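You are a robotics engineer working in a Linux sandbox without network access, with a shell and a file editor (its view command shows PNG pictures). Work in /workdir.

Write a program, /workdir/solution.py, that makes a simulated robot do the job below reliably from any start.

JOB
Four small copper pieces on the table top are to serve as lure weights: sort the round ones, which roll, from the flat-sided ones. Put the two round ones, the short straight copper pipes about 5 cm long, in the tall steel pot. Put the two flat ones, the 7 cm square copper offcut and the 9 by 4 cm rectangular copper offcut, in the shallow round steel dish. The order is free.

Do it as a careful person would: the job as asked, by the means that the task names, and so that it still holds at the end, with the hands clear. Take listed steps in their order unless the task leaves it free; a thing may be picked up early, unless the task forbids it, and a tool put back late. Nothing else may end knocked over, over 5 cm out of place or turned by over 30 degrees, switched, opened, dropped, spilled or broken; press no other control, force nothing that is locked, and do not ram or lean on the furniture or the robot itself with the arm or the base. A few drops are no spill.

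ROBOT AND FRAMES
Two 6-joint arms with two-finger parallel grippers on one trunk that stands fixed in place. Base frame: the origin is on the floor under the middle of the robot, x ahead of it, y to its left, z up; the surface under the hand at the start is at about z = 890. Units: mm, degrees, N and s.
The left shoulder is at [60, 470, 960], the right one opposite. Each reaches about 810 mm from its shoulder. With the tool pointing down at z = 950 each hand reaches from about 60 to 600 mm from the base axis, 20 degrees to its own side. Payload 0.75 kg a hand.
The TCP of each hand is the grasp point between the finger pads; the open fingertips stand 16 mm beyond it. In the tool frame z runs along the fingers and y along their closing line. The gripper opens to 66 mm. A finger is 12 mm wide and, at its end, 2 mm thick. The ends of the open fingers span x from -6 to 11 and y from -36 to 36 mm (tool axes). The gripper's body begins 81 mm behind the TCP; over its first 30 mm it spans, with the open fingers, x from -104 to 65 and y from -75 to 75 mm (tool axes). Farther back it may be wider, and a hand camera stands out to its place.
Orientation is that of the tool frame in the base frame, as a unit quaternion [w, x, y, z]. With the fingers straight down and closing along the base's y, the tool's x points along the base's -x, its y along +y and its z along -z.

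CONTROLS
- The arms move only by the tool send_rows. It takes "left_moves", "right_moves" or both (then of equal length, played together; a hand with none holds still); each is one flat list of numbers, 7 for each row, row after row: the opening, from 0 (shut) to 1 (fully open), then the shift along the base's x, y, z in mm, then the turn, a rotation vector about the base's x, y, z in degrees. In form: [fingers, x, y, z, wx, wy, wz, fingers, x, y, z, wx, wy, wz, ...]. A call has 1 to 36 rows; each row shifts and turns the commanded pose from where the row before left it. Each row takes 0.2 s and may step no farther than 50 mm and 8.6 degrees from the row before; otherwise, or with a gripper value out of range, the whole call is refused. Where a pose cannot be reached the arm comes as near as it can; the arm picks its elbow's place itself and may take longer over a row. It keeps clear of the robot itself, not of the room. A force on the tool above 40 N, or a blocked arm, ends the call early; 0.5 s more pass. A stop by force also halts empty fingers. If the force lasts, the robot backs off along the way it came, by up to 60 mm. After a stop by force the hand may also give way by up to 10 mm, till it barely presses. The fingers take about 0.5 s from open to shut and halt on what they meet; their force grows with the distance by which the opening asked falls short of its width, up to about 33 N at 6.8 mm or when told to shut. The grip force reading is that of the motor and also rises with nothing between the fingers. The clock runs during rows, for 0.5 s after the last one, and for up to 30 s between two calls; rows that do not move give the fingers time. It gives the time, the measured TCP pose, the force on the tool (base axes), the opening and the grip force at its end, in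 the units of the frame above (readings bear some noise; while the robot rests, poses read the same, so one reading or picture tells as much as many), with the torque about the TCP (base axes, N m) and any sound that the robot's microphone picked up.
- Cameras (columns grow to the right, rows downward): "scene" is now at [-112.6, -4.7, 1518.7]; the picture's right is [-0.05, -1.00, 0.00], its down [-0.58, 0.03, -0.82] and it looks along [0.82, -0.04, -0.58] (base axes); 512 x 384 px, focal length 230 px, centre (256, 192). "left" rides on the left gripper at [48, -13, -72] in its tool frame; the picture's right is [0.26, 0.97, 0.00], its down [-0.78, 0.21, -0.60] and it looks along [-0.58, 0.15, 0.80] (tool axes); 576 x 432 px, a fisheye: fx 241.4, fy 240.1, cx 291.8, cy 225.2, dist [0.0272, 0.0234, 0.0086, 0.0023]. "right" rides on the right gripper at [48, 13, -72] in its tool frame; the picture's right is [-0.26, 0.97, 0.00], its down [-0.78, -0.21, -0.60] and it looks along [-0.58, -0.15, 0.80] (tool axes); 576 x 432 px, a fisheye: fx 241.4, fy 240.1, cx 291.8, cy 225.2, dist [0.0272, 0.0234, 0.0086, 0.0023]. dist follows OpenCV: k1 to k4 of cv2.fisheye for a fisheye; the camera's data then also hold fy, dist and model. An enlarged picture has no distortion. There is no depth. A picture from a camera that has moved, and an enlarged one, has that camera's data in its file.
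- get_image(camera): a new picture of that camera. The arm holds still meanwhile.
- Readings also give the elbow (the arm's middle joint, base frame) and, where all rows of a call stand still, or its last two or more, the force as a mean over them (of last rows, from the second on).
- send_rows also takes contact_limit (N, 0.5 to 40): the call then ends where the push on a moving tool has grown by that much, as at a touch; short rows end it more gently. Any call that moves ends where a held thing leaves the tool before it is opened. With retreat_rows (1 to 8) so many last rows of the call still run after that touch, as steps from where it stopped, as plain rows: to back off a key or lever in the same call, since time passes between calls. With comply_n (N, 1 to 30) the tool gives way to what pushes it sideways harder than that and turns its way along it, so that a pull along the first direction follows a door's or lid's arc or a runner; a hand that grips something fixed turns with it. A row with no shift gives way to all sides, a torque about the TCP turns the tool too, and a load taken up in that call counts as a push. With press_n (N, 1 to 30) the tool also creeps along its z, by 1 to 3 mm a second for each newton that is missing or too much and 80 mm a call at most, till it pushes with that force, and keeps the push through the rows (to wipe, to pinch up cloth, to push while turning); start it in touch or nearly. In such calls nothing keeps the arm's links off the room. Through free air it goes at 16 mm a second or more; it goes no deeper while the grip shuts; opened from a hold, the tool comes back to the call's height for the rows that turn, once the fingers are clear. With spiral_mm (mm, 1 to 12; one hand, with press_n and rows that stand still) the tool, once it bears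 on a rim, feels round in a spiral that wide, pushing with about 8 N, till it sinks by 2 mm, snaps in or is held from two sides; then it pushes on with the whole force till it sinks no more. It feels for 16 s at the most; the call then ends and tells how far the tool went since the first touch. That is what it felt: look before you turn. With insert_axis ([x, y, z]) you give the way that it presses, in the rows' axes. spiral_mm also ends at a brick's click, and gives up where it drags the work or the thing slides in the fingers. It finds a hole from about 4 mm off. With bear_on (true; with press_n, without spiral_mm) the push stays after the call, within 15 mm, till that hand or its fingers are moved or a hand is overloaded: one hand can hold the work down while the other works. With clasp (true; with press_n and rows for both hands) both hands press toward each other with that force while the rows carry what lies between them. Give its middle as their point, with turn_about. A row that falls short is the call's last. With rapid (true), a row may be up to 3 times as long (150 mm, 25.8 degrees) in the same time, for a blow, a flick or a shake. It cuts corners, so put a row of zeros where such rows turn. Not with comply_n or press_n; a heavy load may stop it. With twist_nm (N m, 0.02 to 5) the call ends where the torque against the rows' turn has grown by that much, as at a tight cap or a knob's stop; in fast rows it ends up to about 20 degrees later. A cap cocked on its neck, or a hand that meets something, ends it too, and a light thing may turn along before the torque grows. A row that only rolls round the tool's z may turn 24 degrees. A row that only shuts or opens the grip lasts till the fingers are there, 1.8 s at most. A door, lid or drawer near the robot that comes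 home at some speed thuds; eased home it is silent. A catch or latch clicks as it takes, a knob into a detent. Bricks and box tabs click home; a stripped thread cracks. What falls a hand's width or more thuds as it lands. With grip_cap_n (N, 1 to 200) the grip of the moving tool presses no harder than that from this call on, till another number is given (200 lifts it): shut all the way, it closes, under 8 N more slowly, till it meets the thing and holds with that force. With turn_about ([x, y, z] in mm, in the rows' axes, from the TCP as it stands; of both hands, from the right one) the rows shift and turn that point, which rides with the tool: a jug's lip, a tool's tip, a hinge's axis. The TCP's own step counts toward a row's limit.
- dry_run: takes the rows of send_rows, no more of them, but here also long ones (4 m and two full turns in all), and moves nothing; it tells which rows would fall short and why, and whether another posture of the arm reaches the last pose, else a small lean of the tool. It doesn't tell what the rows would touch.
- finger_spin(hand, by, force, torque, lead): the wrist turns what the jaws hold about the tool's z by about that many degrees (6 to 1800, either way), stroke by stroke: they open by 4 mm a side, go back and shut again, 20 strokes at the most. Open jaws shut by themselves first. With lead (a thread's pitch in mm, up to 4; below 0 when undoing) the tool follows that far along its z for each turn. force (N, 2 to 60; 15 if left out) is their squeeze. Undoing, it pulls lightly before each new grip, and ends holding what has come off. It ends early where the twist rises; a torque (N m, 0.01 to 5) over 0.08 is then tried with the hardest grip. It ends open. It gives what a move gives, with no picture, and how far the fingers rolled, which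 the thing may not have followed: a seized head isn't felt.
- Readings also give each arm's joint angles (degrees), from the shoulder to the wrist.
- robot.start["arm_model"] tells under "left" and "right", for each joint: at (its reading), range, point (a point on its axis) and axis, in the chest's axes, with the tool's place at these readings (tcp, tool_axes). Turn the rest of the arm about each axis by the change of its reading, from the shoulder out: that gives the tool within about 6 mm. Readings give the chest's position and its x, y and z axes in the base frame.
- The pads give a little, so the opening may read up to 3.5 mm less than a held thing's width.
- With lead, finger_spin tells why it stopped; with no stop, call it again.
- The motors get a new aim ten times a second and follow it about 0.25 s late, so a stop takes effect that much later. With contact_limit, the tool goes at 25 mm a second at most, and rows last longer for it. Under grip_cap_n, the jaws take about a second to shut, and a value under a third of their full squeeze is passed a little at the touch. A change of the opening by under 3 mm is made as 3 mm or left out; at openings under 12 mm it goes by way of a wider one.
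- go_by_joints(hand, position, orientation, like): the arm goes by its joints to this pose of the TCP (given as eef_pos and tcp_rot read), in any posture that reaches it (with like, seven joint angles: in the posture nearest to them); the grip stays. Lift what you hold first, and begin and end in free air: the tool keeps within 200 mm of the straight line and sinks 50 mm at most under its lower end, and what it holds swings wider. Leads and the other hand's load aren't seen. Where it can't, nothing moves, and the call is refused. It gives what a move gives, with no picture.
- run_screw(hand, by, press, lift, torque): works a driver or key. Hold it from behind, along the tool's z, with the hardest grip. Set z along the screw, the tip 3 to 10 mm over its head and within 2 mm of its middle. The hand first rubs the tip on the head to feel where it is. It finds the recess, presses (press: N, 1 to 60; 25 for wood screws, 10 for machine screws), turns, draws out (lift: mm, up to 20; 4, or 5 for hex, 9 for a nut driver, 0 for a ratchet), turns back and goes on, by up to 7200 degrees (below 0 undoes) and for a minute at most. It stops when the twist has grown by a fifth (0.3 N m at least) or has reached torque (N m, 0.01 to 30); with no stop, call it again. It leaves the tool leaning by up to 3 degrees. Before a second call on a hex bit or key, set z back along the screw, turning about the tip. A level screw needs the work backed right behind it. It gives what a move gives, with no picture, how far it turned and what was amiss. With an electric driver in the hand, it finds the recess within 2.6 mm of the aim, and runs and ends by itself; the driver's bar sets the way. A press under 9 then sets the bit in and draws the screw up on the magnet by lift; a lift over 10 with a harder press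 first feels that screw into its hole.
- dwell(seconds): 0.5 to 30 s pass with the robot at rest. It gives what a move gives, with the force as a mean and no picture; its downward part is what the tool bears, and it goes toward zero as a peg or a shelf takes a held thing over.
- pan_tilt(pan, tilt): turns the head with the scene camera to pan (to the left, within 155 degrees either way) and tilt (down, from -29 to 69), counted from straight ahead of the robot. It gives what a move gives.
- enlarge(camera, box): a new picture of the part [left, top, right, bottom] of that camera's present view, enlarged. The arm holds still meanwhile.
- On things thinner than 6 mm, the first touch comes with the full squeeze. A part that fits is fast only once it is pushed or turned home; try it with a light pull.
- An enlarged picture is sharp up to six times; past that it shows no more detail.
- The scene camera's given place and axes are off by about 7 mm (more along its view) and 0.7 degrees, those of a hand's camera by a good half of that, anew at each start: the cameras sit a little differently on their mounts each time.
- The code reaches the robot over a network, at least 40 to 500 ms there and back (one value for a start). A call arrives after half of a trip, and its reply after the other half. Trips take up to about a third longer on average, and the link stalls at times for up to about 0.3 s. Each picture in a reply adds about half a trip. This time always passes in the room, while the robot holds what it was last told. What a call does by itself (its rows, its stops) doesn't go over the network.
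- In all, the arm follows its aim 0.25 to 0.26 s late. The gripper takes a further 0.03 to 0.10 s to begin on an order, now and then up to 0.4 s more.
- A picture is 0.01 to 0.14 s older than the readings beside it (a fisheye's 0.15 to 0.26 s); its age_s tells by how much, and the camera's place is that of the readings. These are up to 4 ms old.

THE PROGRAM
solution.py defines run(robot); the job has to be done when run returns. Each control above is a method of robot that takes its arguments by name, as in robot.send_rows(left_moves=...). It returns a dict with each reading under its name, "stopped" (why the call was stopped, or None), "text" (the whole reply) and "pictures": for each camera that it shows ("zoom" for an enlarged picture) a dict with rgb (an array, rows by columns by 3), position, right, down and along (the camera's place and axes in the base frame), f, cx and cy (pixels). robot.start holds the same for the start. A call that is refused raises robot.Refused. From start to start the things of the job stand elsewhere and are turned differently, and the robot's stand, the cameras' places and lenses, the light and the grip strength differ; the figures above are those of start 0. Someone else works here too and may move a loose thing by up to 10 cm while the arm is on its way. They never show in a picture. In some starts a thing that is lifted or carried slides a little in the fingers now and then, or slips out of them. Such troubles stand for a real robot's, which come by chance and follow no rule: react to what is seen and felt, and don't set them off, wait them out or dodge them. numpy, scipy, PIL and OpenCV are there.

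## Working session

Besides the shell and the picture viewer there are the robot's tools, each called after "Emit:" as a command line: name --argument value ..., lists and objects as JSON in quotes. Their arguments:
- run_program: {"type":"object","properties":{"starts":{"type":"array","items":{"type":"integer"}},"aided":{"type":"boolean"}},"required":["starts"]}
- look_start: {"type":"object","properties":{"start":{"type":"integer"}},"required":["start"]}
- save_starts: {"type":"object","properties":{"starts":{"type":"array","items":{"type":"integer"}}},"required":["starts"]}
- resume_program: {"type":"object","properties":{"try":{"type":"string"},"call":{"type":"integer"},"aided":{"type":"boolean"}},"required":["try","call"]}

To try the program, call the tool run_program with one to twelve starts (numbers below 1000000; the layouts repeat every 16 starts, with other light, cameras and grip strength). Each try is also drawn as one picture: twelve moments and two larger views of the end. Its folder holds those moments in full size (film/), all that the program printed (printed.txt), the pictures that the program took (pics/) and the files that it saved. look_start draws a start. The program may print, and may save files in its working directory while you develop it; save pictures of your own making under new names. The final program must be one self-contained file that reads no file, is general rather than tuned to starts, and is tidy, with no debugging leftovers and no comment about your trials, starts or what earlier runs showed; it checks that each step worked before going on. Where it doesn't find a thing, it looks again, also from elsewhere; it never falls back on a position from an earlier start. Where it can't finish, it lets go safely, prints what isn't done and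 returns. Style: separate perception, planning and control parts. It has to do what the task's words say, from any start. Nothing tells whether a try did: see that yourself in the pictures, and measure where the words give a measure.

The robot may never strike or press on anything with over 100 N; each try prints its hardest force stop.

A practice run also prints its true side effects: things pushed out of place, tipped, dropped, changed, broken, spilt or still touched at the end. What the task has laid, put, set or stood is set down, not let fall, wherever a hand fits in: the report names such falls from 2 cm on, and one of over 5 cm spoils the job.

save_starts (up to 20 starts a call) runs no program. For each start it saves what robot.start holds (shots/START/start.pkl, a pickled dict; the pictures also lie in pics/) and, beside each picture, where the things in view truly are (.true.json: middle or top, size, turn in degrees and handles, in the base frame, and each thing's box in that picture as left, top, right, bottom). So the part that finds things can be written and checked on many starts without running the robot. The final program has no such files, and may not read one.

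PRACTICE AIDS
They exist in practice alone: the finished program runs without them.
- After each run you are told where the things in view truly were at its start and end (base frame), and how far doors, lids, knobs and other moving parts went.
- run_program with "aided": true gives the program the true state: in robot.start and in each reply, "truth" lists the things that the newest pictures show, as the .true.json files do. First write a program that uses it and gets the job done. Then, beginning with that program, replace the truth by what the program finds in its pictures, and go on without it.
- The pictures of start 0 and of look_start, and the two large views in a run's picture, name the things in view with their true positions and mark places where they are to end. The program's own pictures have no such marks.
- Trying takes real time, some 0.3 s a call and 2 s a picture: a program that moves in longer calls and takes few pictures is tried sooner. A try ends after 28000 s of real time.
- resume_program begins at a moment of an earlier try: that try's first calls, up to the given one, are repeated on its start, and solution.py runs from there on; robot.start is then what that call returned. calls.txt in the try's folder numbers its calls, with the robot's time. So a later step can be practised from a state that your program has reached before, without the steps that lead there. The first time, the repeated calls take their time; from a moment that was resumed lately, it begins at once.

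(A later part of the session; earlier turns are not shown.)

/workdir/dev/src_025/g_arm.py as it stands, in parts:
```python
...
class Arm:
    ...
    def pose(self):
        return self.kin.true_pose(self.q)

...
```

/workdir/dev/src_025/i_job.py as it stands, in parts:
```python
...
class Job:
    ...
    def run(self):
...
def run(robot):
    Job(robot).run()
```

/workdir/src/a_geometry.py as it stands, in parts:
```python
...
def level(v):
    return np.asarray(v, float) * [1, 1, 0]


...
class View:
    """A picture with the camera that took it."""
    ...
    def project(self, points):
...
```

Emit:
run_program --starts '[1612,1613,1614,1615,1616,1617,1618,1619,1620,1621,1622,1623]' --aided false

```text
start 1612: the program ran to its end; ended at 363 s after 173 calls; force stops 0; side effects: none; picture: runs/026_start1612/film.png
truly, at the start (base frame, mm): short copper pipe middle [323.0, 174.0, 930.0], turned -72.0 degrees; steel quench pot middle [587.0, -11.0, 948.0], turned 50.0 degrees; short copper pipe middle [331.0, 57.0, 930.0], turned 65.0 degrees; copper offcut middle [333.0, 67.0, 922.0], turned 155.0 degrees; dish top [380.0, -132.0, 904.0], turned -90.0 degrees; copper offcut middle [328.0, 165.0, 922.0], turned -72.0 degrees; wooden mallet middle [360.0, -352.0, 920.0], turned -86.0 degrees; firebrick middle [340.0, 88.0, 906.0], turned -90.0 degrees; propane torch middle [655.0, -557.0, 1071.0], turned -160.0 degrees; torch gas valve middle [679.0, -625.0, 1181.0], turned to 0.0 degrees (shut 0.0, open 180.0); fourth bend of the curved copper strip middle [574.0, 292.0, 890.0], turned to 0.0 degrees (shut 0.0, open 70.0); fifth bend of the curved copper strip middle [586.0, 248.0, 890.0], turned to 0.0 degrees (shut 0.0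, open 70.0); curved copper strip middle [564.0, 336.0, 890.0], turned -90.0 degrees; sixth bend of the curved copper strip middle [600.0, 205.0, 890.0], turned to 0.0 degrees (shut 0.0, open 70.0); steel parts dish middle [380.0, -132.0, 911.0], turned -90.0 degrees; third bend of the curved copper strip middle [558.0, 381.0, 890.0], turned to 0.0 degrees (shut 0.0, open 70.0)
truly, at the end (base frame, mm): steel quench pot middle [587.0, -11.0, 948.0], turned 50.0 degrees; copper offcut middle [387.0, -128.0, 904.0], turned -176.0 degrees; dish top [380.0, -132.0, 904.0], turned -90.0 degrees; copper offcut middle [389.0, -127.0, 905.0], turned -4.0 degrees; wooden mallet middle [360.0, -352.0, 920.0], turned -86.0 degrees; second bend of the curved copper strip middle [554.0, 427.0, 890.0], turned to 0.0 degrees (shut 0.0, open 70.0); third bend of the curved copper strip middle [558.0, 381.0, 890.0], turned to 0.0 degrees (shut 0.0, open 70.0); first bend of the curved copper strip middle [553.0, 472.0, 890.0], turned to 0.0 degrees (shut 0.0, open 70.0); curved copper strip middle [564.0, 336.0, 890.0], turned -90.0 degrees; steel parts dish middle [380.0, -132.0, 911.0], turned -90.0 degrees; fourth bend of the curved copper strip middle [574.0, 292.0, 890.0], turned to 0.0 degrees (shut 0.0, open 70.0); firebrick middle [341.0, 84.0, 906.0], turned -90.0 degrees; fifth bend of the curved copper strip middle [586.0, 248.0, 890.0], turned to 0.0 degrees (shut 0.0, open 70.0); propane torch middle [655.0, -557.0, 1071.0], turned -160.0 degrees; sixth bend of the curved copper strip middle [600.0, 205.0, 890.0], turned to 0.0 degrees (shut 0.0, open 70.0); torch gas valve middle [679.0, -625.0, 1181.0], turned to 0.0 degrees (shut 0.0, open 180.0)
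truly, parts that move: torch gas valve turns from 0 (shut) to 180 (open) degrees: 0 at the start, 0 to 0 on the way, 0 at the end; fourth bend of the curved copper strip turns from 0 (shut) to 70 (open) degrees: 0 at the start, 0 to 0 on the way, 0 at the end; fifth bend of the curved copper strip turns from 0 (shut) to 70 (open) degrees: 0 at the start, 0 to 0 on the way, 0 at the end; sixth bend of the curved copper strip turns from 0 (shut) to 70 (open) degrees: 0 at the start, 0 to 0 on the way, 0 at the end; third bend of the curved copper strip turns from 0 (shut) to 70 (open) degrees: 0 at the start, 0 to 0 on the way, 0 at the end; second bend of the curved copper strip turns from 0 (shut) to 70 (open) degrees: 0 at the start, 0 to 0 on the way, 0 at the end; first bend of the curved copper strip turns from 0 (shut) to 70 (open) degrees: 0 at the start, 0 to 0 on the way, 0 at the end; twelfth bend of the large copper sheet turns from 0 (shut) to 45 (open) degrees: -0 at the start, -0 to -0 on the way, -0 at the end
Done: both pipes are in the pot and both offcuts in the dish.

start 1613: the program ran to its end; ended at 287 s after 140 calls; force stops 0; side effects: none; picture: runs/026_start1613/film.png
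truly, at the start (base frame, mm): short copper pipe middle [413.0, 87.0, 930.0], turned -41.0 degrees; steel quench pot middle [594.0, 13.0, 948.0], turned 179.0 degrees; short copper pipe middle [433.0, -17.0, 930.0], turned 119.0 degrees; copper offcut middle [426.0, -9.0, 922.0], turned -151.0 degrees; dish top [480.0, -145.0, 904.0], turned -90.0 degrees; copper offcut middle [422.0, 83.0, 922.0], turned -41.0 degrees; wooden mallet middle [460.0, -365.0, 920.0], turned -86.0 degrees
truly, at the end (base frame, mm): steel quench pot middle [594.0, 13.0, 948.0], turned 179.0 degrees; copper offcut middle [492.0, -144.0, 904.0], turned -157.0 degrees; dish top [480.0, -145.0, 904.0], turned -90.0 degrees; copper offcut middle [491.0, -142.0, 905.0], turned -18.0 degrees; wooden mallet middle [460.0, -365.0, 920.0], turned -86.0 degrees; steel parts dish middle [480.0, -145.0, 911.0], turned -90.0 degrees; firebrick middle [440.0, 75.0, 906.0], turned -90.0 degrees; first bend of the curved copper strip middle [653.0, 372.0, 890.0], turned to 0.0 degrees (shut 0.0, open 70.0); second bend of the curved copper strip middle [654.0, 327.0, 890.0], turned to 0.0 degrees (shut 0.0, open 70.0)
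truly, parts that move: first bend of the curved copper strip turns from 0 (shut) to 70 (open) degrees: 0 at the start, 0 to 0 on the way, 0 at the end; second bend of the curved copper strip turns from 0 (shut) to 70 (open) degrees: 0 at the start, 0 to 0 on the way, 0 at the end; third bend of the curved copper strip turns from 0 (shut) to 70 (open) degrees: 0 at the start, 0 to 0 on the way, 0 at the end; fifth bend of the curved copper strip turns from 0 (shut) to 70 (open) degrees: 0 at the start, 0 to 0 on the way, 0 at the end; sixth bend of the curved copper strip turns from 0 (shut) to 70 (open) degrees: 0 at the start, 0 to 0 on the way, 0 at the end; fourth bend of the curved copper strip turns from 0 (shut) to 70 (open) degrees: 0 at the start, 0 to 0 on the way, 0 at the end
Done: both pipes are in the pot and both offcuts in the dish.

start 1614: the program ran to its end; ended at 305 s after 145 calls; force stops 0; side effects: none; picture: runs/026_start1614/film.png
truly, at the start (base frame, mm): short copper pipe middle [351.0, 92.0, 930.0], turned -9.0 degrees; steel quench pot middle [623.0, -25.0, 948.0], turned 73.0 degrees; short copper pipe middle [362.0, -8.0, 930.0], turned -65.0 degrees; copper offcut middle [368.0, -16.0, 922.0], turned 25.0 degrees; dish top [430.0, -148.0, 904.0], turned -90.0 degrees; copper offcut middle [361.0, 93.0, 922.0], turned -9.0 degrees; steel parts dish middle [430.0, -148.0, 911.0], turned -90.0 degrees; firebrick middle [390.0, 72.0, 906.0], turned -90.0 degrees; first bend of the curved copper strip middle [603.0, 372.0, 890.0], turned to 0.0 degrees (shut 0.0, open 70.0); second bend of the curved copper strip middle [604.0, 327.0, 890.0], turned to 0.0 degrees (shut 0.0, open 70.0); wooden mallet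 middle [410.0, -368.0, 920.0], turned -86.0 degrees
truly, at the end (base frame, mm): steel quench pot middle [623.0, -25.0, 948.0], turned 73.0 degrees; copper offcut middle [442.0, -139.0, 904.0], turned 31.0 degrees; dish top [430.0, -148.0, 904.0], turned -90.0 degrees; copper offcut middle [444.0, -145.0, 905.0], turned 4.0 degrees; wooden mallet middle [410.0, -368.0, 920.0], turned -86.0 degrees; steel parts dish middle [430.0, -148.0, 911.0], turned -90.0 degrees; first bend of the curved copper strip middle [603.0, 372.0, 890.0], turned to 0.0 degrees (shut 0.0, open 70.0); second bend of the curved copper strip middle [604.0, 327.0, 890.0], turned to 0.0 degrees (shut 0.0, open 70.0); third bend of the curved copper strip middle [608.0, 281.0, 890.0], turned to 0.0 degrees (shut 0.0, open 70.0); firebrick middle [390.0, 72.0, 906.0], turned -90.0 degrees; curved copper strip middle [614.0, 235.0, 890.0], turned -90.0 degrees
truly, parts that move: first bend of the curved copper strip turns from 0 (shut) to 70 (open) degrees: 0 at the start, 0 to 0 on the way, 0 at the end; second bend of the curved copper strip turns from 0 (shut) to 70 (open) degrees: 0 at the start, 0 to 0 on the way, 0 at the end; third bend of the curved copper strip turns from 0 (shut) to 70 (open) degrees: 0 at the start, 0 to 0 on the way, 0 at the end; fifth bend of the curved copper strip turns from 0 (shut) to 70 (open) degrees: 0 at the start, 0 to 0 on the way, 0 at the end; sixth bend of the curved copper strip turns from 0 (shut) to 70 (open) degrees: 0 at the start, 0 to 0 on the way, 0 at the end; fourth bend of the curved copper strip turns from 0 (shut) to 70 (open) degrees: 0 at the start, 0 to 0 on the way, 0 at the end; twelfth bend of the large copper sheet turns from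 0 (shut) to 45 (open) degrees: -0 at the start, -0 to -0 on the way, -0 at the end
Done: both pipes are in the pot and both offcuts in the dish.

start 1615: the program ran to its end; ended at 266 s after 141 calls; force stops 0; side effects: none; picture: runs/026_start1615/film.png
truly, at the start (base frame, mm): short copper pipe middle [258.0, 118.0, 930.0], turned -28.0 degrees; steel quench pot middle [465.0, 123.0, 948.0], turned -99.0 degrees; short copper pipe middle [261.0, -40.0, 930.0], turned 85.0 degrees; copper offcut middle [260.0, -30.0, 922.0], turned 175.0 degrees; dish top [308.0, -180.0, 904.0], turned -90.0 degrees; copper offcut middle [268.0, 115.0, 922.0], turned -28.0 degrees; wooden mallet middle [288.0, -400.0, 920.0], turned -86.0 degrees; firebrick middle [268.0, 40.0, 906.0], turned -90.0 degrees; steel parts dish middle [308.0, -180.0, 911.0], turned -90.0 degrees; red igniter button middle [653.0, -652.0, 1233.0], slid to -0.0 (shut 0.0, open 4.0); curved copper strip middle [564.0, 236.0, 890.0], turned -90.0 degrees; propane torch middle [655.0, -657.0, 1071.0], turned -160.0 degrees
truly, at the end (base frame, mm): steel quench pot middle [465.0, 123.0, 948.0], turned -99.0 degrees; copper offcut middle [316.0, -178.0, 904.0], turned -165.0 degrees; dish top [308.0, -180.0, 904.0], turned -90.0 degrees; copper offcut middle [317.0, -174.0, 905.0], turned -3.0 degrees; wooden mallet middle [288.0, -400.0, 920.0], turned -86.0 degrees; steel parts dish middle [308.0, -180.0, 911.0], turned -90.0 degrees; first bend of the curved copper strip middle [553.0, 372.0, 890.0], turned to 0.0 degrees (shut 0.0, open 70.0); second bend of the curved copper strip middle [554.0, 327.0, 890.0], turned to 0.0 degrees (shut 0.0, open 70.0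); third bend of the curved copper strip middle [558.0, 281.0, 890.0], turned to 0.0 degrees (shut 0.0, open 70.0); curved copper strip middle [564.0, 236.0, 890.0], turned -90.0 degrees; firebrick middle [268.0, 40.0, 906.0], turned -90.0 degrees; red igniter button middle [653.0, -652.0, 1233.0], slid to -0.0 (shut 0.0, open 4.0)
truly, parts that move: red igniter button slides from 0 (shut) to 4 (open) mm: -0 at the start, -0 to -0 on the way, -0 at the end; first bend of the curved copper strip turns from 0 (shut) to 70 (open) degrees: 0 at the start, 0 to 0 on the way, 0 at the end; second bend of the curved copper strip turns from 0 (shut) to 70 (open) degrees: 0 at the start, 0 to 0 on the way, 0 at the end; third bend of the curved copper strip turns from 0 (shut) to 70 (open) degrees: 0 at the start, 0 to 0 on the way, 0 at the end; fourth bend of the curved copper strip turns from 0 (shut) to 70 (open) degrees: 0 at the start, 0 to 0 on the way, 0 at the end; sixth bend of the curved copper strip turns from 0 (shut) to 70 (open) degrees: 0 at the start, 0 to 0 on the way, 0 at the end; fifth bend of the curved copper strip turns from 0 (shut) to 70 (open) degrees: 0 at the start, 0 to 0 on the way, 0 at the end
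Done: both pipes are in the pot and both offcuts in the dish.

start 1616: the program ran to its end; ended at 364 s after 177 calls; force stops 0; side effects: none; picture: runs/026_start1616/film.png
truly, at the start (base frame, mm): short copper pipe middle [413.0, 125.0, 930.0], turned -162.0 degrees; steel quench pot middle [614.0, -32.0, 948.0], turned -146.0 degrees; short copper pipe middle [363.0, 8.0, 930.0], turned 77.0 degrees; copper offcut middle [363.0, 18.0, 922.0], turned 167.0 degrees; dish top [430.0, -176.0, 904.0], turned -90.0 degrees; copper offcut middle [404.0, 120.0, 922.0], turned -162.0 degrees; wooden mallet middle [410.0, -396.0, 920.0], turned -86.0 degrees; firebrick middle [390.0, 44.0, 906.0], turned -90.0 degrees; steel parts dish middle [430.0, -176.0, 911.0], turned -90.0 degrees; red igniter button middle [703.0, -602.0, 1233.0], slid to -0.0 (shut 0.0, open 4.0)
truly, at the end (base frame, mm): steel quench pot middle [614.0, -32.0, 948.0], turned -146.0 degrees; copper offcut middle [441.0, -169.0, 904.0], turned -167.0 degrees; dish top [430.0, -176.0, 904.0], turned -90.0 degrees; copper offcut middle [441.0, -173.0, 905.0], turned 102.0 degrees; wooden mallet middle [410.0, -396.0, 920.0], turned -86.0 degrees; steel parts dish middle [430.0, -176.0, 911.0], turned -90.0 degrees; first bend of the curved copper strip middle [603.0, 422.0, 890.0], turned to 0.0 degrees (shut 0.0, open 70.0); second bend of the curved copper strip middle [604.0, 377.0, 890.0], turned to 0.0 degrees (shut 0.0, open 70.0); third bend of the curved copper strip middle [608.0, 331.0, 890.0], turned to 0.0 degrees (shut 0.0, open 70.0); curved copper strip middle [614.0, 286.0, 890.0], turned -90.0 degrees; firebrick middle [390.0, 44.0, 906.0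], turned -90.0 degrees; fourth bend of the curved copper strip middle [624.0, 242.0, 890.0], turned to 0.0 degrees (shut 0.0, open 70.0)
truly, parts that move: red igniter button slides from 0 (shut) to 4 (open) mm: -0 at the start, -0 to -0 on the way, -0 at the end; first bend of the curved copper strip turns from 0 (shut) to 70 (open) degrees: 0 at the start, 0 to 0 on the way, 0 at the end; second bend of the curved copper strip turns from 0 (shut) to 70 (open) degrees: 0 at the start, 0 to 0 on the way, 0 at the end; third bend of the curved copper strip turns from 0 (shut) to 70 (open) degrees: 0 at the start, 0 to 0 on the way, 0 at the end; fourth bend of the curved copper strip turns from 0 (shut) to 70 (open) degrees: 0 at the start, 0 to 0 on the way, 0 at the end; sixth bend of the curved copper strip turns from 0 (shut) to 70 (open) degrees: 0 at the start, 0 to 0 on the way, 0 at the end; fifth bend of the curved copper strip turns from 0 (shut) to 70 (open) degrees: 0 at the start, 0 to 0 on the way, 0 at the end; twelfth bend of the large copper sheet turns from 0 (shut) to 45 (open) degrees: -0 at the start, -0 to -0 on the way, -0 at the end
Done: both pipes are in the pot and both offcuts in the dish.

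start 1617: the program ran to its end; ended at 275 s after 140 calls; force stops 0; side effects: none; picture: runs/026_start1617/film.png
truly, at the start (base frame, mm): short copper pipe middle [356.0, 114.0, 930.0], turned -132.0 degrees; steel quench pot middle [581.0, 5.0, 948.0], turned -93.0 degrees; short copper pipe middle [354.0, 9.0, 930.0], turned -111.0 degrees; copper offcut middle [352.0, -1.0, 922.0], turned -21.0 degrees; dish top [415.0, -130.0, 904.0], turned -90.0 degrees; copper offcut middle [351.0, 105.0, 922.0], turned -132.0 degrees; wooden mallet middle [395.0, -350.0, 920.0], turned -86.0 degrees; firebrick middle [375.0, 90.0, 906.0], turned -90.0 degrees; red igniter button middle [653.0, -602.0, 1233.0], slid to -0.0 (shut 0.0, open 4.0); propane torch middle [655.0, -607.0, 1071.0], turned -160.0 degrees; steel parts dish middle [415.0, -130.0, 911.0], turned -90.0 degrees; torch gas valve middle [679.0, -675.0, 1181.0], turned to 0.0 degrees (shut 0.0, open 180.0)
truly, at the end (base frame, mm): steel quench pot middle [581.0, 5.0, 948.0], turned -93.0 degrees; copper offcut middle [429.0, -130.0, 904.0], turned 5.0 degrees; dish top [415.0, -130.0, 904.0], turned -90.0 degrees; copper offcut middle [444.0, -120.0, 905.0], turned -109.0 degrees; wooden mallet middle [395.0, -350.0, 920.0], turned -86.0 degrees; first bend of the curved copper strip middle [553.0, 422.0, 890.0], turned to 0.0 degrees (shut 0.0, open 70.0); second bend of the curved copper strip middle [554.0, 377.0, 890.0], turned to 0.0 degrees (shut 0.0, open 70.0); third bend of the curved copper strip middle [558.0, 331.0, 890.0], turned to 0.0 degrees (shut 0.0, open 70.0); steel parts dish middle [415.0, -130.0, 911.0], turned -90.0 degrees; curved copper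 strip middle [564.0, 286.0, 890.0], turned -90.0 degrees; firebrick middle [375.0, 90.0, 906.0], turned -90.0 degrees; fourth bend of the curved copper strip middle [574.0, 242.0, 890.0], turned to 0.0 degrees (shut 0.0, open 70.0); red igniter button middle [653.0, -602.0, 1233.0], slid to -0.0 (shut 0.0, open 4.0); fifth bend of the curved copper strip middle [586.0, 198.0, 890.0], turned to 0.0 degrees (shut 0.0, open 70.0)
truly, parts that move: red igniter button slides from 0 (shut) to 4 (open) mm: -0 at the start, -0 to -0 on the way, -0 at the end; torch gas valve turns from 0 (shut) to 180 (open) degrees: 0 at the start, 0 to 0 on the way, 0 at the end; first bend of the curved copper strip turns from 0 (shut) to 70 (open) degrees: 0 at the start, 0 to 0 on the way, 0 at the end; second bend of the curved copper strip turns from 0 (shut) to 70 (open) degrees: 0 at the start, 0 to 0 on the way, 0 at the end; third bend of the curved copper strip turns from 0 (shut) to 70 (open) degrees: 0 at the start, 0 to 0 on the way, 0 at the end; fourth bend of the curved copper strip turns from 0 (shut) to 70 (open) degrees: 0 at the start, 0 to 0 on the way, 0 at the end; fifth bend of the curved copper strip turns from 0 (shut) to 70 (open) degrees: 0 at the start, 0 to 0 on the way, 0 at the end; sixth bend of the curved copper strip turns from 0 (shut) to 70 (open) degrees: 0 at the start, 0 to 0 on the way, 0 at the end
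Done: both pipes are in the pot and both offcuts in the dish.

start 1618: the program ran to its end; ended at 277 s after 139 calls; force stops 0; side effects: none; picture: runs/026_start1618/film.png
truly, at the start (base frame, mm): short copper pipe middle [340.0, 100.0, 930.0], turned -78.0 degrees; steel quench pot middle [539.0, 112.0, 948.0], turned -14.0 degrees; short copper pipe middle [341.0, 7.0, 930.0], turned -103.0 degrees; copper offcut middle [341.0, -3.0, 922.0], turned -13.0 degrees; dish top [398.0, -130.0, 904.0], turned -90.0 degrees; copper offcut middle [344.0, 91.0, 922.0], turned -78.0 degrees; wooden mallet middle [378.0, -350.0, 920.0], turned -86.0 degrees; firebrick middle [358.0, 90.0, 906.0], turned -90.0 degrees; steel parts dish middle [398.0, -130.0, 911.0], turned -90.0 degrees; red igniter button middle [703.0, -602.0, 1233.0], slid to -0.0 (shut 0.0, open 4.0)
truly, at the end (base frame, mm): steel quench pot middle [539.0, 112.0, 948.0], turned -14.0 degrees; copper offcut middle [412.0, -126.0, 904.0], turned 10.0 degrees; dish top [398.0, -130.0, 904.0], turned -90.0 degrees; copper offcut middle [406.0, -117.0, 909.0], turned -31.0 degrees; wooden mallet middle [378.0, -350.0, 920.0], turned -86.0 degrees; steel parts dish middle [398.0, -130.0, 911.0], turned -90.0 degrees; first bend of the curved copper strip middle [603.0, 422.0, 890.0], turned to 0.0 degrees (shut 0.0, open 70.0); second bend of the curved copper strip middle [604.0, 377.0, 890.0], turned to 0.0 degrees (shut 0.0, open 70.0); firebrick middle [358.0, 90.0, 906.0], turned -90.0 degrees; third bend of the curved copper strip middle [608.0, 331.0, 890.0], turned to 0.0 degrees (shut 0.0, open 70.0); curved copper strip middle [614.0, 286.0, 890.0],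 turned -90.0 degrees; fourth bend of the curved copper strip middle [624.0, 242.0, 890.0], turned to 0.0 degrees (shut 0.0, open 70.0)
truly, parts that move: red igniter button slides from 0 (shut) to 4 (open) mm: -0 at the start, -0 to -0 on the way, -0 at the end; first bend of the curved copper strip turns from 0 (shut) to 70 (open) degrees: 0 at the start, 0 to 0 on the way, 0 at the end; second bend of the curved copper strip turns from 0 (shut) to 70 (open) degrees: 0 at the start, 0 to 0 on the way, 0 at the end; third bend of the curved copper strip turns from 0 (shut) to 70 (open) degrees: 0 at the start, 0 to 0 on the way, 0 at the end; fourth bend of the curved copper strip turns from 0 (shut) to 70 (open) degrees: 0 at the start, 0 to 0 on the way, 0 at the end; fifth bend of the curved copper strip turns from 0 (shut) to 70 (open) degrees: 0 at the start, 0 to 0 on the way, 0 at the end; sixth bend of the curved copper strip turns from 0 (shut) to 70 (open) degrees: 0 at the start, 0 to 0 on the way, 0 at the end
Done: both pipes are in the pot and both offcuts in the dish.

start 1619: the program ran to its end; ended at 327 s after 156 calls; force stops 0; side effects: none; picture: runs/026_start1619/film.png
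truly, at the start (base frame, mm): short copper pipe middle [302.0, 73.0, 930.0], turned -19.0 degrees; steel quench pot middle [538.0, -54.0, 948.0], turned 24.0 degrees; short copper pipe middle [341.0, -90.0, 930.0], turned 114.0 degrees; copper offcut middle [335.0, -82.0, 922.0], turned -156.0 degrees; dish top [380.0, -232.0, 904.0], turned -90.0 degrees; copper offcut middle [312.0, 72.0, 922.0], turned -19.0 degrees; steel parts dish middle [380.0, -232.0, 911.0], turned -90.0 degrees; firebrick middle [340.0, -12.0, 906.0], turned -90.0 degrees; first bend of the curved copper strip middle [553.0, 372.0, 890.0], turned to 0.0 degrees (shut 0.0, open 70.0); second bend of the curved copper strip middle [554.0, 327.0, 890.0], turned to 0.0 degrees (shut 0.0, open 70.0); third bend of the curved copper strip middle [558.0, 281.0, 890.0], turned to 0.0 degrees (shut 0.0, open 70.0); wooden mallet middle [360.0, -452.0, 920.0], turned -86.0 degrees
truly, at the end (base frame, mm): steel quench pot middle [538.0, -54.0, 948.0], turned 24.0 degrees; copper offcut middle [389.0, -232.0, 905.0], turned -163.0 degrees; dish top [380.0, -232.0, 904.0], turned -90.0 degrees; copper offcut middle [393.0, -230.0, 904.0], turned -5.0 degrees; wooden mallet middle [360.0, -452.0, 920.0], turned -86.0 degrees; steel parts dish middle [380.0, -232.0, 911.0], turned -90.0 degrees; first bend of the curved copper strip middle [553.0, 372.0, 890.0], turned to 0.0 degrees (shut 0.0, open 70.0); second bend of the curved copper strip middle [554.0, 327.0, 890.0], turned to 0.0 degrees (shut 0.0, open 70.0); third bend of the curved copper strip middle [558.0, 281.0, 890.0], turned to 0.0 degrees (shut 0.0, open 70.0); curved copper strip middle [564.0, 236.0, 890.0], turned -90.0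 degrees; fourth bend of the curved copper strip middle [574.0, 192.0, 890.0], turned to 0.0 degrees (shut 0.0, open 70.0)
truly, parts that move: first bend of the curved copper strip turns from 0 (shut) to 70 (open) degrees: 0 at the start, 0 to 0 on the way, 0 at the end; second bend of the curved copper strip turns from 0 (shut) to 70 (open) degrees: 0 at the start, 0 to 0 on the way, 0 at the end; third bend of the curved copper strip turns from 0 (shut) to 70 (open) degrees: 0 at the start, 0 to 0 on the way, 0 at the end; fourth bend of the curved copper strip turns from 0 (shut) to 70 (open) degrees: 0 at the start, 0 to 0 on the way, 0 at the end; sixth bend of the curved copper strip turns from 0 (shut) to 70 (open) degrees: 0 at the start, 0 to 0 on the way, 0 at the end; fifth bend of the curved copper strip turns from 0 (shut) to 70 (open) degrees: 0 at the start, 0 to 0 on the way, 0 at the end
Trouble: the hand does not get to its place
Done: both pipes are in the pot and both offcuts in the dish.

start 1620: the program ran to its end; ended at 372 s after 165 calls; force stops 0; side effects: none; picture: runs/026_start1620/film.png
truly, at the start (base frame, mm): short copper pipe middle [307.0, 122.0, 930.0], turned 32.0 degrees; steel quench pot middle [608.0, 151.0, 948.0], turned 82.0 degrees; short copper pipe middle [355.0, 21.0, 930.0], turned 169.0 degrees; copper offcut middle [345.0, 21.0, 922.0], turned -101.0 degrees; dish top [380.0, -118.0, 904.0], turned -90.0 degrees; copper offcut middle [314.0, 129.0, 922.0], turned 32.0 degrees; wooden mallet middle [360.0, -338.0, 920.0], turned -86.0 degrees; firebrick middle [340.0, 102.0, 906.0], turned -90.0 degrees; red igniter button middle [653.0, -452.0, 1233.0], slid to -0.0 (shut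 0.0, open 4.0); torch gas valve middle [679.0, -525.0, 1181.0], turned to 0.0 degrees (shut 0.0, open 180.0); propane torch middle [655.0, -457.0, 1071.0], turned -160.0 degrees; steel parts dish middle [380.0, -118.0, 911.0], turned -90.0 degrees; sixth bend of the curved copper strip middle [600.0, 305.0, 890.0], turned to 0.0 degrees (shut 0.0, open 70.0); fifth bend of the curved copper strip middle [586.0, 348.0, 890.0], turned to 0.0 degrees (shut 0.0, open 70.0)
truly, at the end (base frame, mm): steel quench pot middle [608.0, 151.0, 948.0], turned 82.0 degrees; copper offcut middle [394.0, -117.0, 906.0], turned -138.0 degrees; dish top [380.0, -118.0, 904.0], turned -90.0 degrees; copper offcut middle [393.0, -114.0, 904.0], turned 11.0 degrees; wooden mallet middle [360.0, -338.0, 920.0], turned -86.0 degrees; curved copper strip middle [564.0, 436.0, 890.0], turned -90.0 degrees; red igniter button middle [653.0, -452.0, 1233.0], slid to -0.0 (shut 0.0, open 4.0); third bend of the curved copper strip middle [558.0, 481.0, 890.0], turned to 0.0 degrees (shut 0.0, open 70.0); steel parts dish middle [380.0, -118.0, 911.0], turned -90.0 degrees; fourth bend of the curved copper strip middle [574.0, 392.0, 890.0], turned to 0.0 degrees (shut 0.0, open 70.0); second bend of the curved copper strip middle [554.0, 527.0, 890.0], turned to 0.0 degrees (shut 0.0, open 70.0); fifth bend of the curved copper strip middle [586.0, 348.0, 890.0], turned to 0.0 degrees (shut 0.0, open 70.0); firebrick middle [340.0, 102.0, 906.0], turned -90.0 degrees; propane torch middle [655.0, -457.0, 1071.0], turned -160.0 degrees; first bend of the curved copper strip middle [553.0, 572.0, 890.0], turned to 0.0 degrees (shut 0.0, open 70.0); torch gas valve middle [679.0, -525.0, 1181.0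], turned to 0.0 degrees (shut 0.0, open 180.0)
truly, parts that move: red igniter button slides from 0 (shut) to 4 (open) mm: -0 at the start, -0 to -0 on the way, -0 at the end; torch gas valve turns from 0 (shut) to 180 (open) degrees: 0 at the start, 0 to 0 on the way, 0 at the end; sixth bend of the curved copper strip turns from 0 (shut) to 70 (open) degrees: 0 at the start, 0 to 0 on the way, 0 at the end; fifth bend of the curved copper strip turns from 0 (shut) to 70 (open) degrees: 0 at the start, 0 to 0 on the way, 0 at the end; third bend of the curved copper strip turns from 0 (shut) to 70 (open) degrees: 0 at the start, 0 to 0 on the way, 0 at the end; fourth bend of the curved copper strip turns from 0 (shut) to 70 (open) degrees: 0 at the start, 0 to 0 on the way, 0 at the end; second bend of the curved copper strip turns from 0 (shut) to 70 (open) degrees: 0 at the start, 0 to 0 on the way, 0 at the end; first bend of the curved copper strip turns from 0 (shut) to 70 (open) degrees: 0 at the start, 0 to 0 on the way, 0 at the end
Done: both pipes are in the pot and both offcuts in the dish.

start 1621: the program ran to its end; ended at 313 s after 154 calls; force stops 0; side effects: none; picture: runs/026_start1621/film.png
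truly, at the start (base frame, mm): short copper pipe middle [340.0, 95.0, 930.0], turned -121.0 degrees; steel quench pot middle [514.0, 76.0, 948.0], turned -87.0 degrees; short copper pipe middle [327.0, -8.0, 930.0], turned -76.0 degrees; copper offcut middle [332.0, -17.0, 922.0], turned 14.0 degrees; dish top [366.0, -180.0, 904.0], turned -90.0 degrees; copper offcut middle [337.0, 85.0, 922.0], turned -121.0 degrees; wooden mallet middle [346.0, -400.0, 920.0], turned -86.0 degrees; firebrick middle [326.0, 40.0, 906.0], turned -90.0 degrees; steel parts dish middle [366.0, -180.0, 911.0], turned -90.0 degrees; red igniter button middle [703.0, -652.0, 1233.0], slid to -0.0 (shut 0.0, open 4.0)
truly, at the end (base frame, mm): steel quench pot middle [514.0, 76.0, 948.0], turned -87.0 degrees; copper offcut middle [380.0, -171.0, 904.0], turned 29.0 degrees; dish top [367.0, -180.0, 904.0], turned -90.0 degrees; copper offcut middle [378.0, -177.0, 905.0], turned -8.0 degrees; wooden mallet middle [346.0, -400.0, 920.0], turned -86.0 degrees; steel parts dish middle [367.0, -180.0, 911.0], turned -90.0 degrees; first bend of the curved copper strip middle [603.0, 372.0, 890.0], turned to 0.0 degrees (shut 0.0, open 70.0); second bend of the curved copper strip middle [604.0, 327.0, 890.0], turned to 0.0 degrees (shut 0.0, open 70.0); third bend of the curved copper strip middle [608.0, 281.0, 890.0], turned to 0.0 degrees (shut 0.0, open 70.0); curved copper strip middle [614.0, 236.0, 890.0], turned -90.0 degrees; firebrick middle [326.0, 40.0, 906.0], turned -90.0 degrees
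truly, parts that move: red igniter button slides from 0 (shut) to 4 (open) mm: -0 at the start, -0 to -0 on the way, -0 at the end; first bend of the curved copper strip turns from 0 (shut) to 70 (open) degrees: 0 at the start, 0 to 0 on the way, 0 at the end; second bend of the curved copper strip turns from 0 (shut) to 70 (open) degrees: 0 at the start, 0 to 0 on the way, 0 at the end; third bend of the curved copper strip turns from 0 (shut) to 70 (open) degrees: 0 at the start, 0 to 0 on the way, 0 at the end; fifth bend of the curved copper strip turns from 0 (shut) to 70 (open) degrees: 0 at the start, 0 to 0 on the way, 0 at the end; fourth bend of the curved copper strip turns from 0 (shut) to 70 (open) degrees: 0 at the start, 0 to 0 on the way, 0 at the end; sixth bend of the curved copper strip turns from 0 (shut) to 70 (open) degrees: 0 at the start, 0 to 0 on the way, 0 at the end
Done: both pipes are in the pot and both offcuts in the dish.

start 1622: the program ran to its end; ended at 333 s after 161 calls; force stops 0; side effects: none; picture: runs/026_start1622/film.png
truly, at the start (base frame, mm): short copper pipe middle [300.0, 78.0, 930.0], turned -149.0 degrees; steel quench pot middle [505.0, 8.0, 948.0], turned 153.0 degrees; short copper pipe middle [284.0, -32.0, 930.0], turned -162.0 degrees; copper offcut middle [275.0, -37.0, 922.0], turned -72.0 degrees; dish top [349.0, -180.0, 904.0], turned -90.0 degrees; copper offcut middle [293.0, 71.0, 922.0], turned -149.0 degrees; steel parts dish middle [349.0, -180.0, 911.0], turned -90.0 degrees; firebrick middle [309.0, 40.0, 906.0], turned -90.0 degrees; first bend of the curved copper strip middle [553.0, 372.0, 890.0], turned to 0.0 degrees (shut 0.0, open 70.0); second bend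 of the curved copper strip middle [554.0, 327.0, 890.0], turned to 0.0 degrees (shut 0.0, open 70.0); third bend of the curved copper strip middle [558.0, 281.0, 890.0], turned to 0.0 degrees (shut 0.0, open 70.0); wooden mallet middle [329.0, -400.0, 920.0], turned -86.0 degrees
truly, at the end (base frame, mm): steel quench pot middle [505.0, 8.0, 948.0], turned 153.0 degrees; copper offcut middle [366.0, -175.0, 904.0], turned -28.0 degrees; dish top [349.0, -180.0, 904.0], turned -90.0 degrees; copper offcut middle [360.0, -184.0, 905.0], turned 125.0 degrees; wooden mallet middle [329.0, -400.0, 920.0], turned -86.0 degrees; steel parts dish middle [349.0, -180.0, 911.0], turned -90.0 degrees; first bend of the curved copper strip middle [553.0, 372.0, 890.0], turned to 0.0 degrees (shut 0.0, open 70.0); second bend of the curved copper strip middle [554.0, 327.0, 890.0], turned to 0.0 degrees (shut 0.0, open 70.0); third bend of the curved copper strip middle [558.0, 281.0, 890.0], turned to 0.0 degrees (shut 0.0, open 70.0); curved copper strip middle [564.0, 235.0, 890.0], turned -90.0 degrees; fourth bend of the curved copper strip middle [574.0, 192.0, 890.0], turned to 0.0 degrees (shut 0.0, open 70.0); firebrick middle [311.0, 37.0, 906.0], turned -90.0 degrees
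truly, parts that move: first bend of the curved copper strip turns from 0 (shut) to 70 (open) degrees: 0 at the start, 0 to 0 on the way, 0 at the end; second bend of the curved copper strip turns from 0 (shut) to 70 (open) degrees: 0 at the start, 0 to 0 on the way, 0 at the end; third bend of the curved copper strip turns from 0 (shut) to 70 (open) degrees: 0 at the start, 0 to 0 on the way, 0 at the end; fourth bend of the curved copper strip turns from 0 (shut) to 70 (open) degrees: 0 at the start, 0 to 0 on the way, 0 at the end; fifth bend of the curved copper strip turns from 0 (shut) to 70 (open) degrees: 0 at the start, 0 to 0 on the way, 0 at the end; sixth bend of the curved copper strip turns from 0 (shut) to 70 (open) degrees: 0 at the start, 0 to 0 on the way, 0 at the end
Done: both pipes are in the pot and both offcuts in the dish.

start 1623: the program ran to its end; ended at 355 s after 165 calls; force stops 0; side effects: none; picture: runs/026_start1623/film.png
truly, at the start (base frame, mm): short copper pipe middle [331.0, 112.0, 930.0], turned -116.0 degrees; steel quench pot middle [521.0, -95.0, 948.0], turned -96.0 degrees; short copper pipe middle [282.0, -46.0, 930.0], turned -92.0 degrees; copper offcut middle [284.0, -56.0, 922.0], turned -2.0 degrees; dish top [348.0, -180.0, 904.0], turned -90.0 degrees; copper offcut middle [329.0, 102.0, 922.0], turned -116.0 degrees; steel parts dish middle [348.0, -180.0, 911.0], turned -90.0 degrees; firebrick middle [308.0, 40.0, 906.0], turned -90.0 degrees; first bend of the curved copper strip middle [553.0, 372.0, 890.0], turned to 0.0 degrees (shut 0.0, open 70.0); second bend of the curved copper strip middle [554.0, 327.0, 890.0], turned to 0.0 degrees (shut 0.0, open 70.0); third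 bend of the curved copper strip middle [558.0, 281.0, 890.0], turned to 0.0 degrees (shut 0.0, open 70.0); wooden mallet middle [328.0, -400.0, 920.0], turned -86.0 degrees
truly, at the end (base frame, mm): steel quench pot middle [521.0, -95.0, 948.0], turned -96.0 degrees; copper offcut middle [361.0, -176.0, 904.0], turned 11.0 degrees; dish top [348.0, -180.0, 904.0], turned -90.0 degrees; copper offcut middle [352.0, -169.0, 905.0], turned -24.0 degrees; wooden mallet middle [328.0, -400.0, 920.0], turned -86.0 degrees; steel parts dish middle [348.0, -180.0, 911.0], turned -90.0 degrees; first bend of the curved copper strip middle [553.0, 372.0, 890.0], turned to 0.0 degrees (shut 0.0, open 70.0); second bend of the curved copper strip middle [554.0, 327.0, 890.0], turned to 0.0 degrees (shut 0.0, open 70.0); third bend of the curved copper strip middle [558.0, 281.0, 890.0], turned to 0.0 degrees (shut 0.0, open 70.0); curved copper strip middle [564.0, 235.0, 890.0], turned -90.0 degrees; fourth bend of the curved copper strip middle [574.0, 192.0, 890.0], turned to 0.0 degrees (shut 0.0, open 70.0); firebrick middle [308.0, 40.0, 906.0], turned -90.0 degrees; red igniter button middle [653.0, -652.0, 1233.0], slid to -0.0 (shut 0.0, open 4.0)
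truly, parts that move: first bend of the curved copper strip turns from 0 (shut) to 70 (open) degrees: 0 at the start, 0 to 0 on the way, 0 at the end; second bend of the curved copper strip turns from 0 (shut) to 70 (open) degrees: 0 at the start, 0 to 0 on the way, 0 at the end; third bend of the curved copper strip turns from 0 (shut) to 70 (open) degrees: 0 at the start, 0 to 0 on the way, 0 at the end; fourth bend of the curved copper strip turns from 0 (shut) to 70 (open) degrees: 0 at the start, 0 to 0 on the way, 0 at the end; fifth bend of the curved copper strip turns from 0 (shut) to 70 (open) degrees: 0 at the start, 0 to 0 on the way, 0 at the end; sixth bend of the curved copper strip turns from 0 (shut) to 70 (open) degrees: 0 at the start, 0 to 0 on the way, 0 at the end; red igniter button slides from 0 (shut) to 4 (open) mm: -0 at the start, -0 to -0 on the way, -0 at the end
Done: both pipes are in the pot and both offcuts in the dish.
```

```bash
cd /workdir && cp solution.py dev/final_026.py && rm -rf dev/src_026 && cp -r src dev/src_026 && ls runs/026_start1618/pics | head -70 | tr '\n' ' '; cat runs/026_start1618/pics/$(ls runs/026_start1618/pics | grep json | sed -n 12p) | head -c 700
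```

```text
000_left.json 000_left.png 000_right.json 000_right.png 000_scene.json 000_scene.png 005_scene.json 005_scene.png 006_zoom.json 006_zoom.png 007_zoom.json 007_zoom.png 008_zoom.json 008_zoom.png 011_left.json 011_left.png 013_left.json 013_left.png 016_left.json 016_left.png 018_left.json 018_left.png 028_left.json 028_left.png 034_left.json 034_left.png 038_scene.json 038_scene.png 039_zoom.json 039_zoom.png 040_zoom.json 040_zoom.png 041_zoom.json 041_zoom.png 044_left.json 044_left.png 054_left.json 054_left.png 061_left.json 061_left.png 065_scene.json 065_scene.png 066_zoom.json 066_zoom.png 067_zoom.json 067_zoom.png 068_zoom.json 068_zoom.png 071_right.json 071_right.png 073_right.json 073_right.png 076_right.json 076_right.png 078_right.json 078_right.png 093_scene.json 093_scene.png 094_zoom.json 094_zoom.png 095_zoom.json 095_zoom.png 096_zoom.json 096_zoom.png 099_right.json 099_right.png 101_right.json 101_right.png 106_right.json 106_right.png {"position": [468.6, 145.2, 1090.9], "right": [0.395, 0.9169, -0.0567], "down": [0.4797, -0.1532, 0.8639], "along": [0.7834, -0.3684, -0.5004], "f": 241.4, "cx": 291.8, "cy": 225.2, "fy": 240.1, "dist": [0.0272, 0.0234, 0.0086, 0.0023], "model": "fisheye", "age_s": 0.219}
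```

View /workdir/runs/026_start1618/film.png

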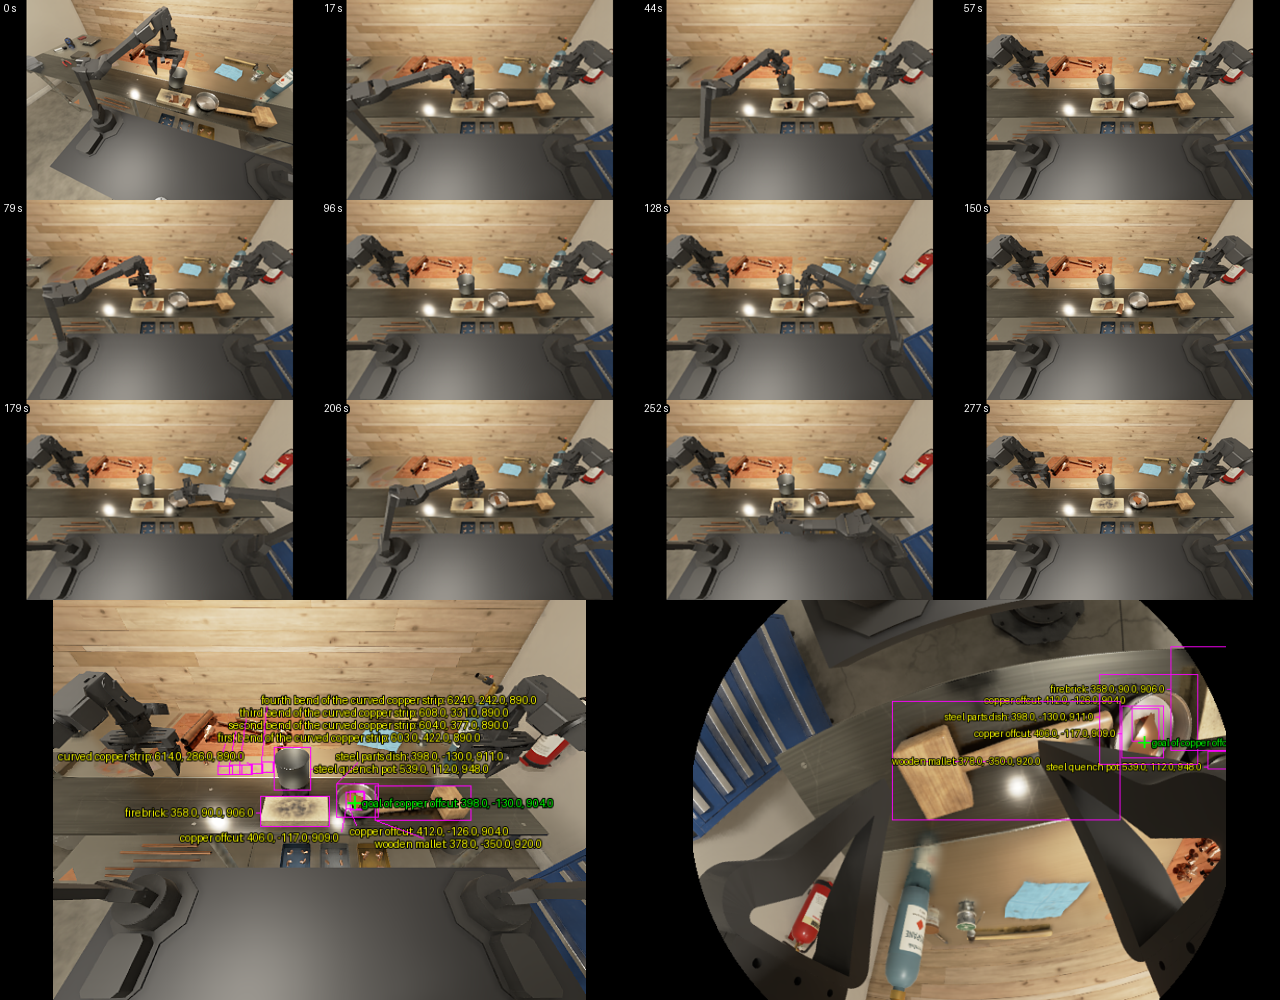

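```bash
cd /workdir && cat > dev/ver.py <<'E'
"""ver.py NNN: last view into the pot and last dish close-up of every try of a run."""
import sys,glob,json,re,numpy as np,cv2
sys.path.insert(0,'/workdir')
import importlib.util
sp=importlib.util.spec_from_file_location('S','/workdir/dev/final_026.py'); S=importlib.util.module_from_spec(sp); sys.modules['S']=S; sp.loader.exec_module(S)
def load(j):
    d=json.load(open(j)); d['rgb']=cv2.imread(j[:-5]+'.png')[...,::-1]; return S.View(d)
tiles=[]
for d in sorted(glob.glob(f'/workdir/runs/{sys.argv[1]}_start*')):
    js=sorted(glob.glob(d+'/pics/*.json'))
    zooms=[j for j in js if 'zoom' in j]
    dish=cv2.resize(cv2.imread(zooms[-1][:-5]+'.png'),(320,240),interpolation=cv2.INTER_AREA)
    v=load(zooms[-2]); 
    # the pot lies on the axis of its last close-up
    ray=v.pose.R@np.r_[(v.size/2-v.centre)/v.focal,1]; pot=v.pose.p+ray*(S.TABLE_Z+77-v.pose.p[2])/ray[2]
    near=[j for j in js if ('left' in j or 'right' in j) and np.linalg.norm(S.level(np.array(json.load(open(j))['position'])-pot))<115 and json.load(open(j))['position'][2]>1040]
    w=load(near[-1]); c=w.project(S.level(pot)+S.Z*930); im=cv2.imread(near[-1][:-5]+'.png')
    im=cv2.getRectSubPix(im,(200,150),tuple(map(float,c))); im=cv2.resize(im,(320,240),interpolation=cv2.INTER_CUBIC)
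    t=np.hstack([im,dish]); cv2.putText(t,d.split('start')[-1]+' '+near[-1].split('/')[-1][:3],(4,18),0,0.6,(0,255,0),2); tiles.append(t)
while len(tiles)%2: tiles.append(0*tiles[0])
cv2.imwrite('/workdir/dev/ver.png',np.vstack([np.hstack(tiles[i:i+2]) for i in range(0,len(tiles),2)]))
E
python3 dev/ver.py 026
```

```text
(no output)
```

View /workdir/dev/ver.png

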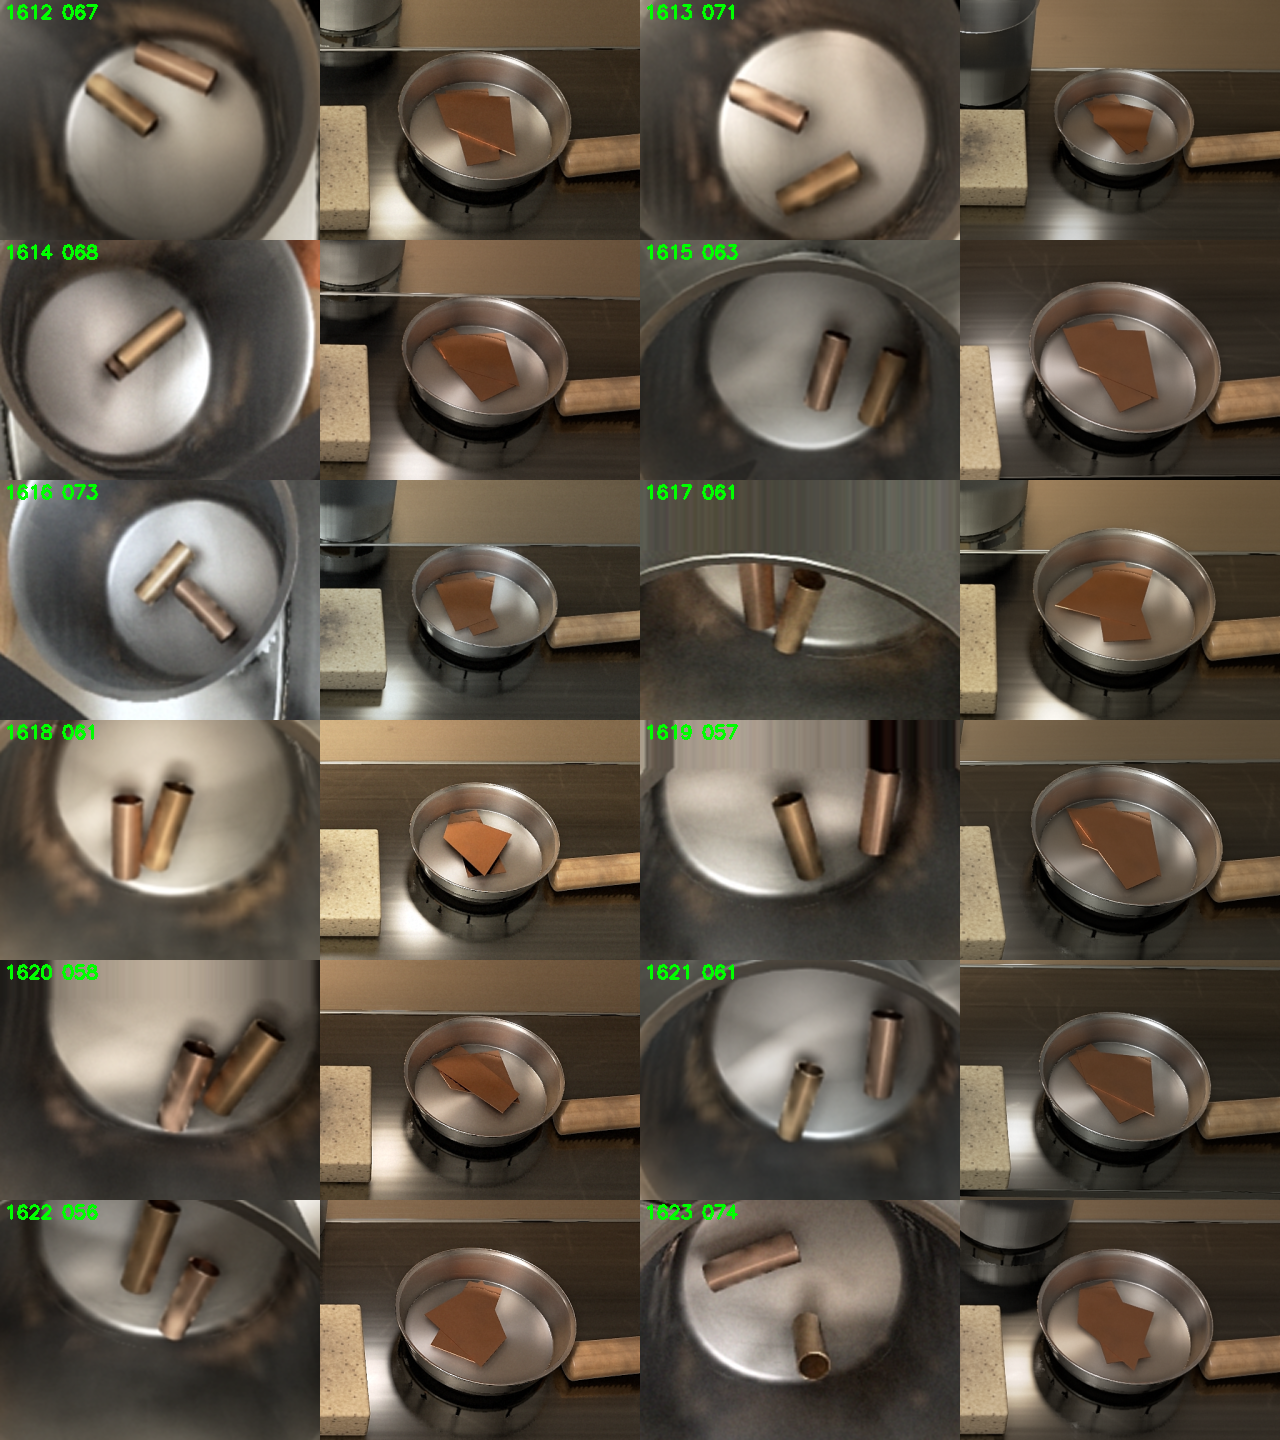

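```bash
cd /workdir && ls runs/026_start1614/pics | grep png | tr '\n' ' ' && python3 - <<'E'
import cv2,numpy as np,glob
fs=[f for f in sorted(glob.glob('/workdir/runs/026_start1614/pics/*.png')) if ('left' in f or 'right' in f) and 20<int(f.split('/')[-1][:3])<76]
ims=[]
for f in fs:
    im=cv2.imread(f); cv2.putText(im,f.split('/')[-1],(4,18),0,0.6,(0,255,0),2); ims.append(im)
while len(ims)%3: ims.append(0*ims[0])
cv2.imwrite('/workdir/dev/a.png',np.vstack([np.hstack(ims[i:i+3]) for i in range(0,len(ims),3)]))
E
```

```text
000_left.png 000_right.png 000_scene.png 005_scene.png 006_zoom.png 007_zoom.png 008_zoom.png 011_right.png 013_right.png 016_right.png 018_right.png 028_right.png 033_right.png 037_right.png 041_scene.png 042_zoom.png 043_zoom.png 044_zoom.png 047_right.png 059_right.png 064_right.png 068_right.png 072_scene.png 073_zoom.png 074_zoom.png 075_zoom.png 078_left.png 080_left.png 083_left.png 085_left.png 100_scene.png 101_zoom.png 102_zoom.png 103_zoom.png 106_right.png 108_right.png 110_right.png 114_right.png 118_right.png 126_scene.png 127_zoom.png 128_zoom.png 129_zoom.png 131_left.png 146_scene.png 147_zoom.png 148_zoom.png 149_zoom.png 151_right.png 154_right.png 159_right.png 162_right.png 165_right.png 172_scene.png 173_zoom.png 174_zoom.png 175_zoom.png 
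```

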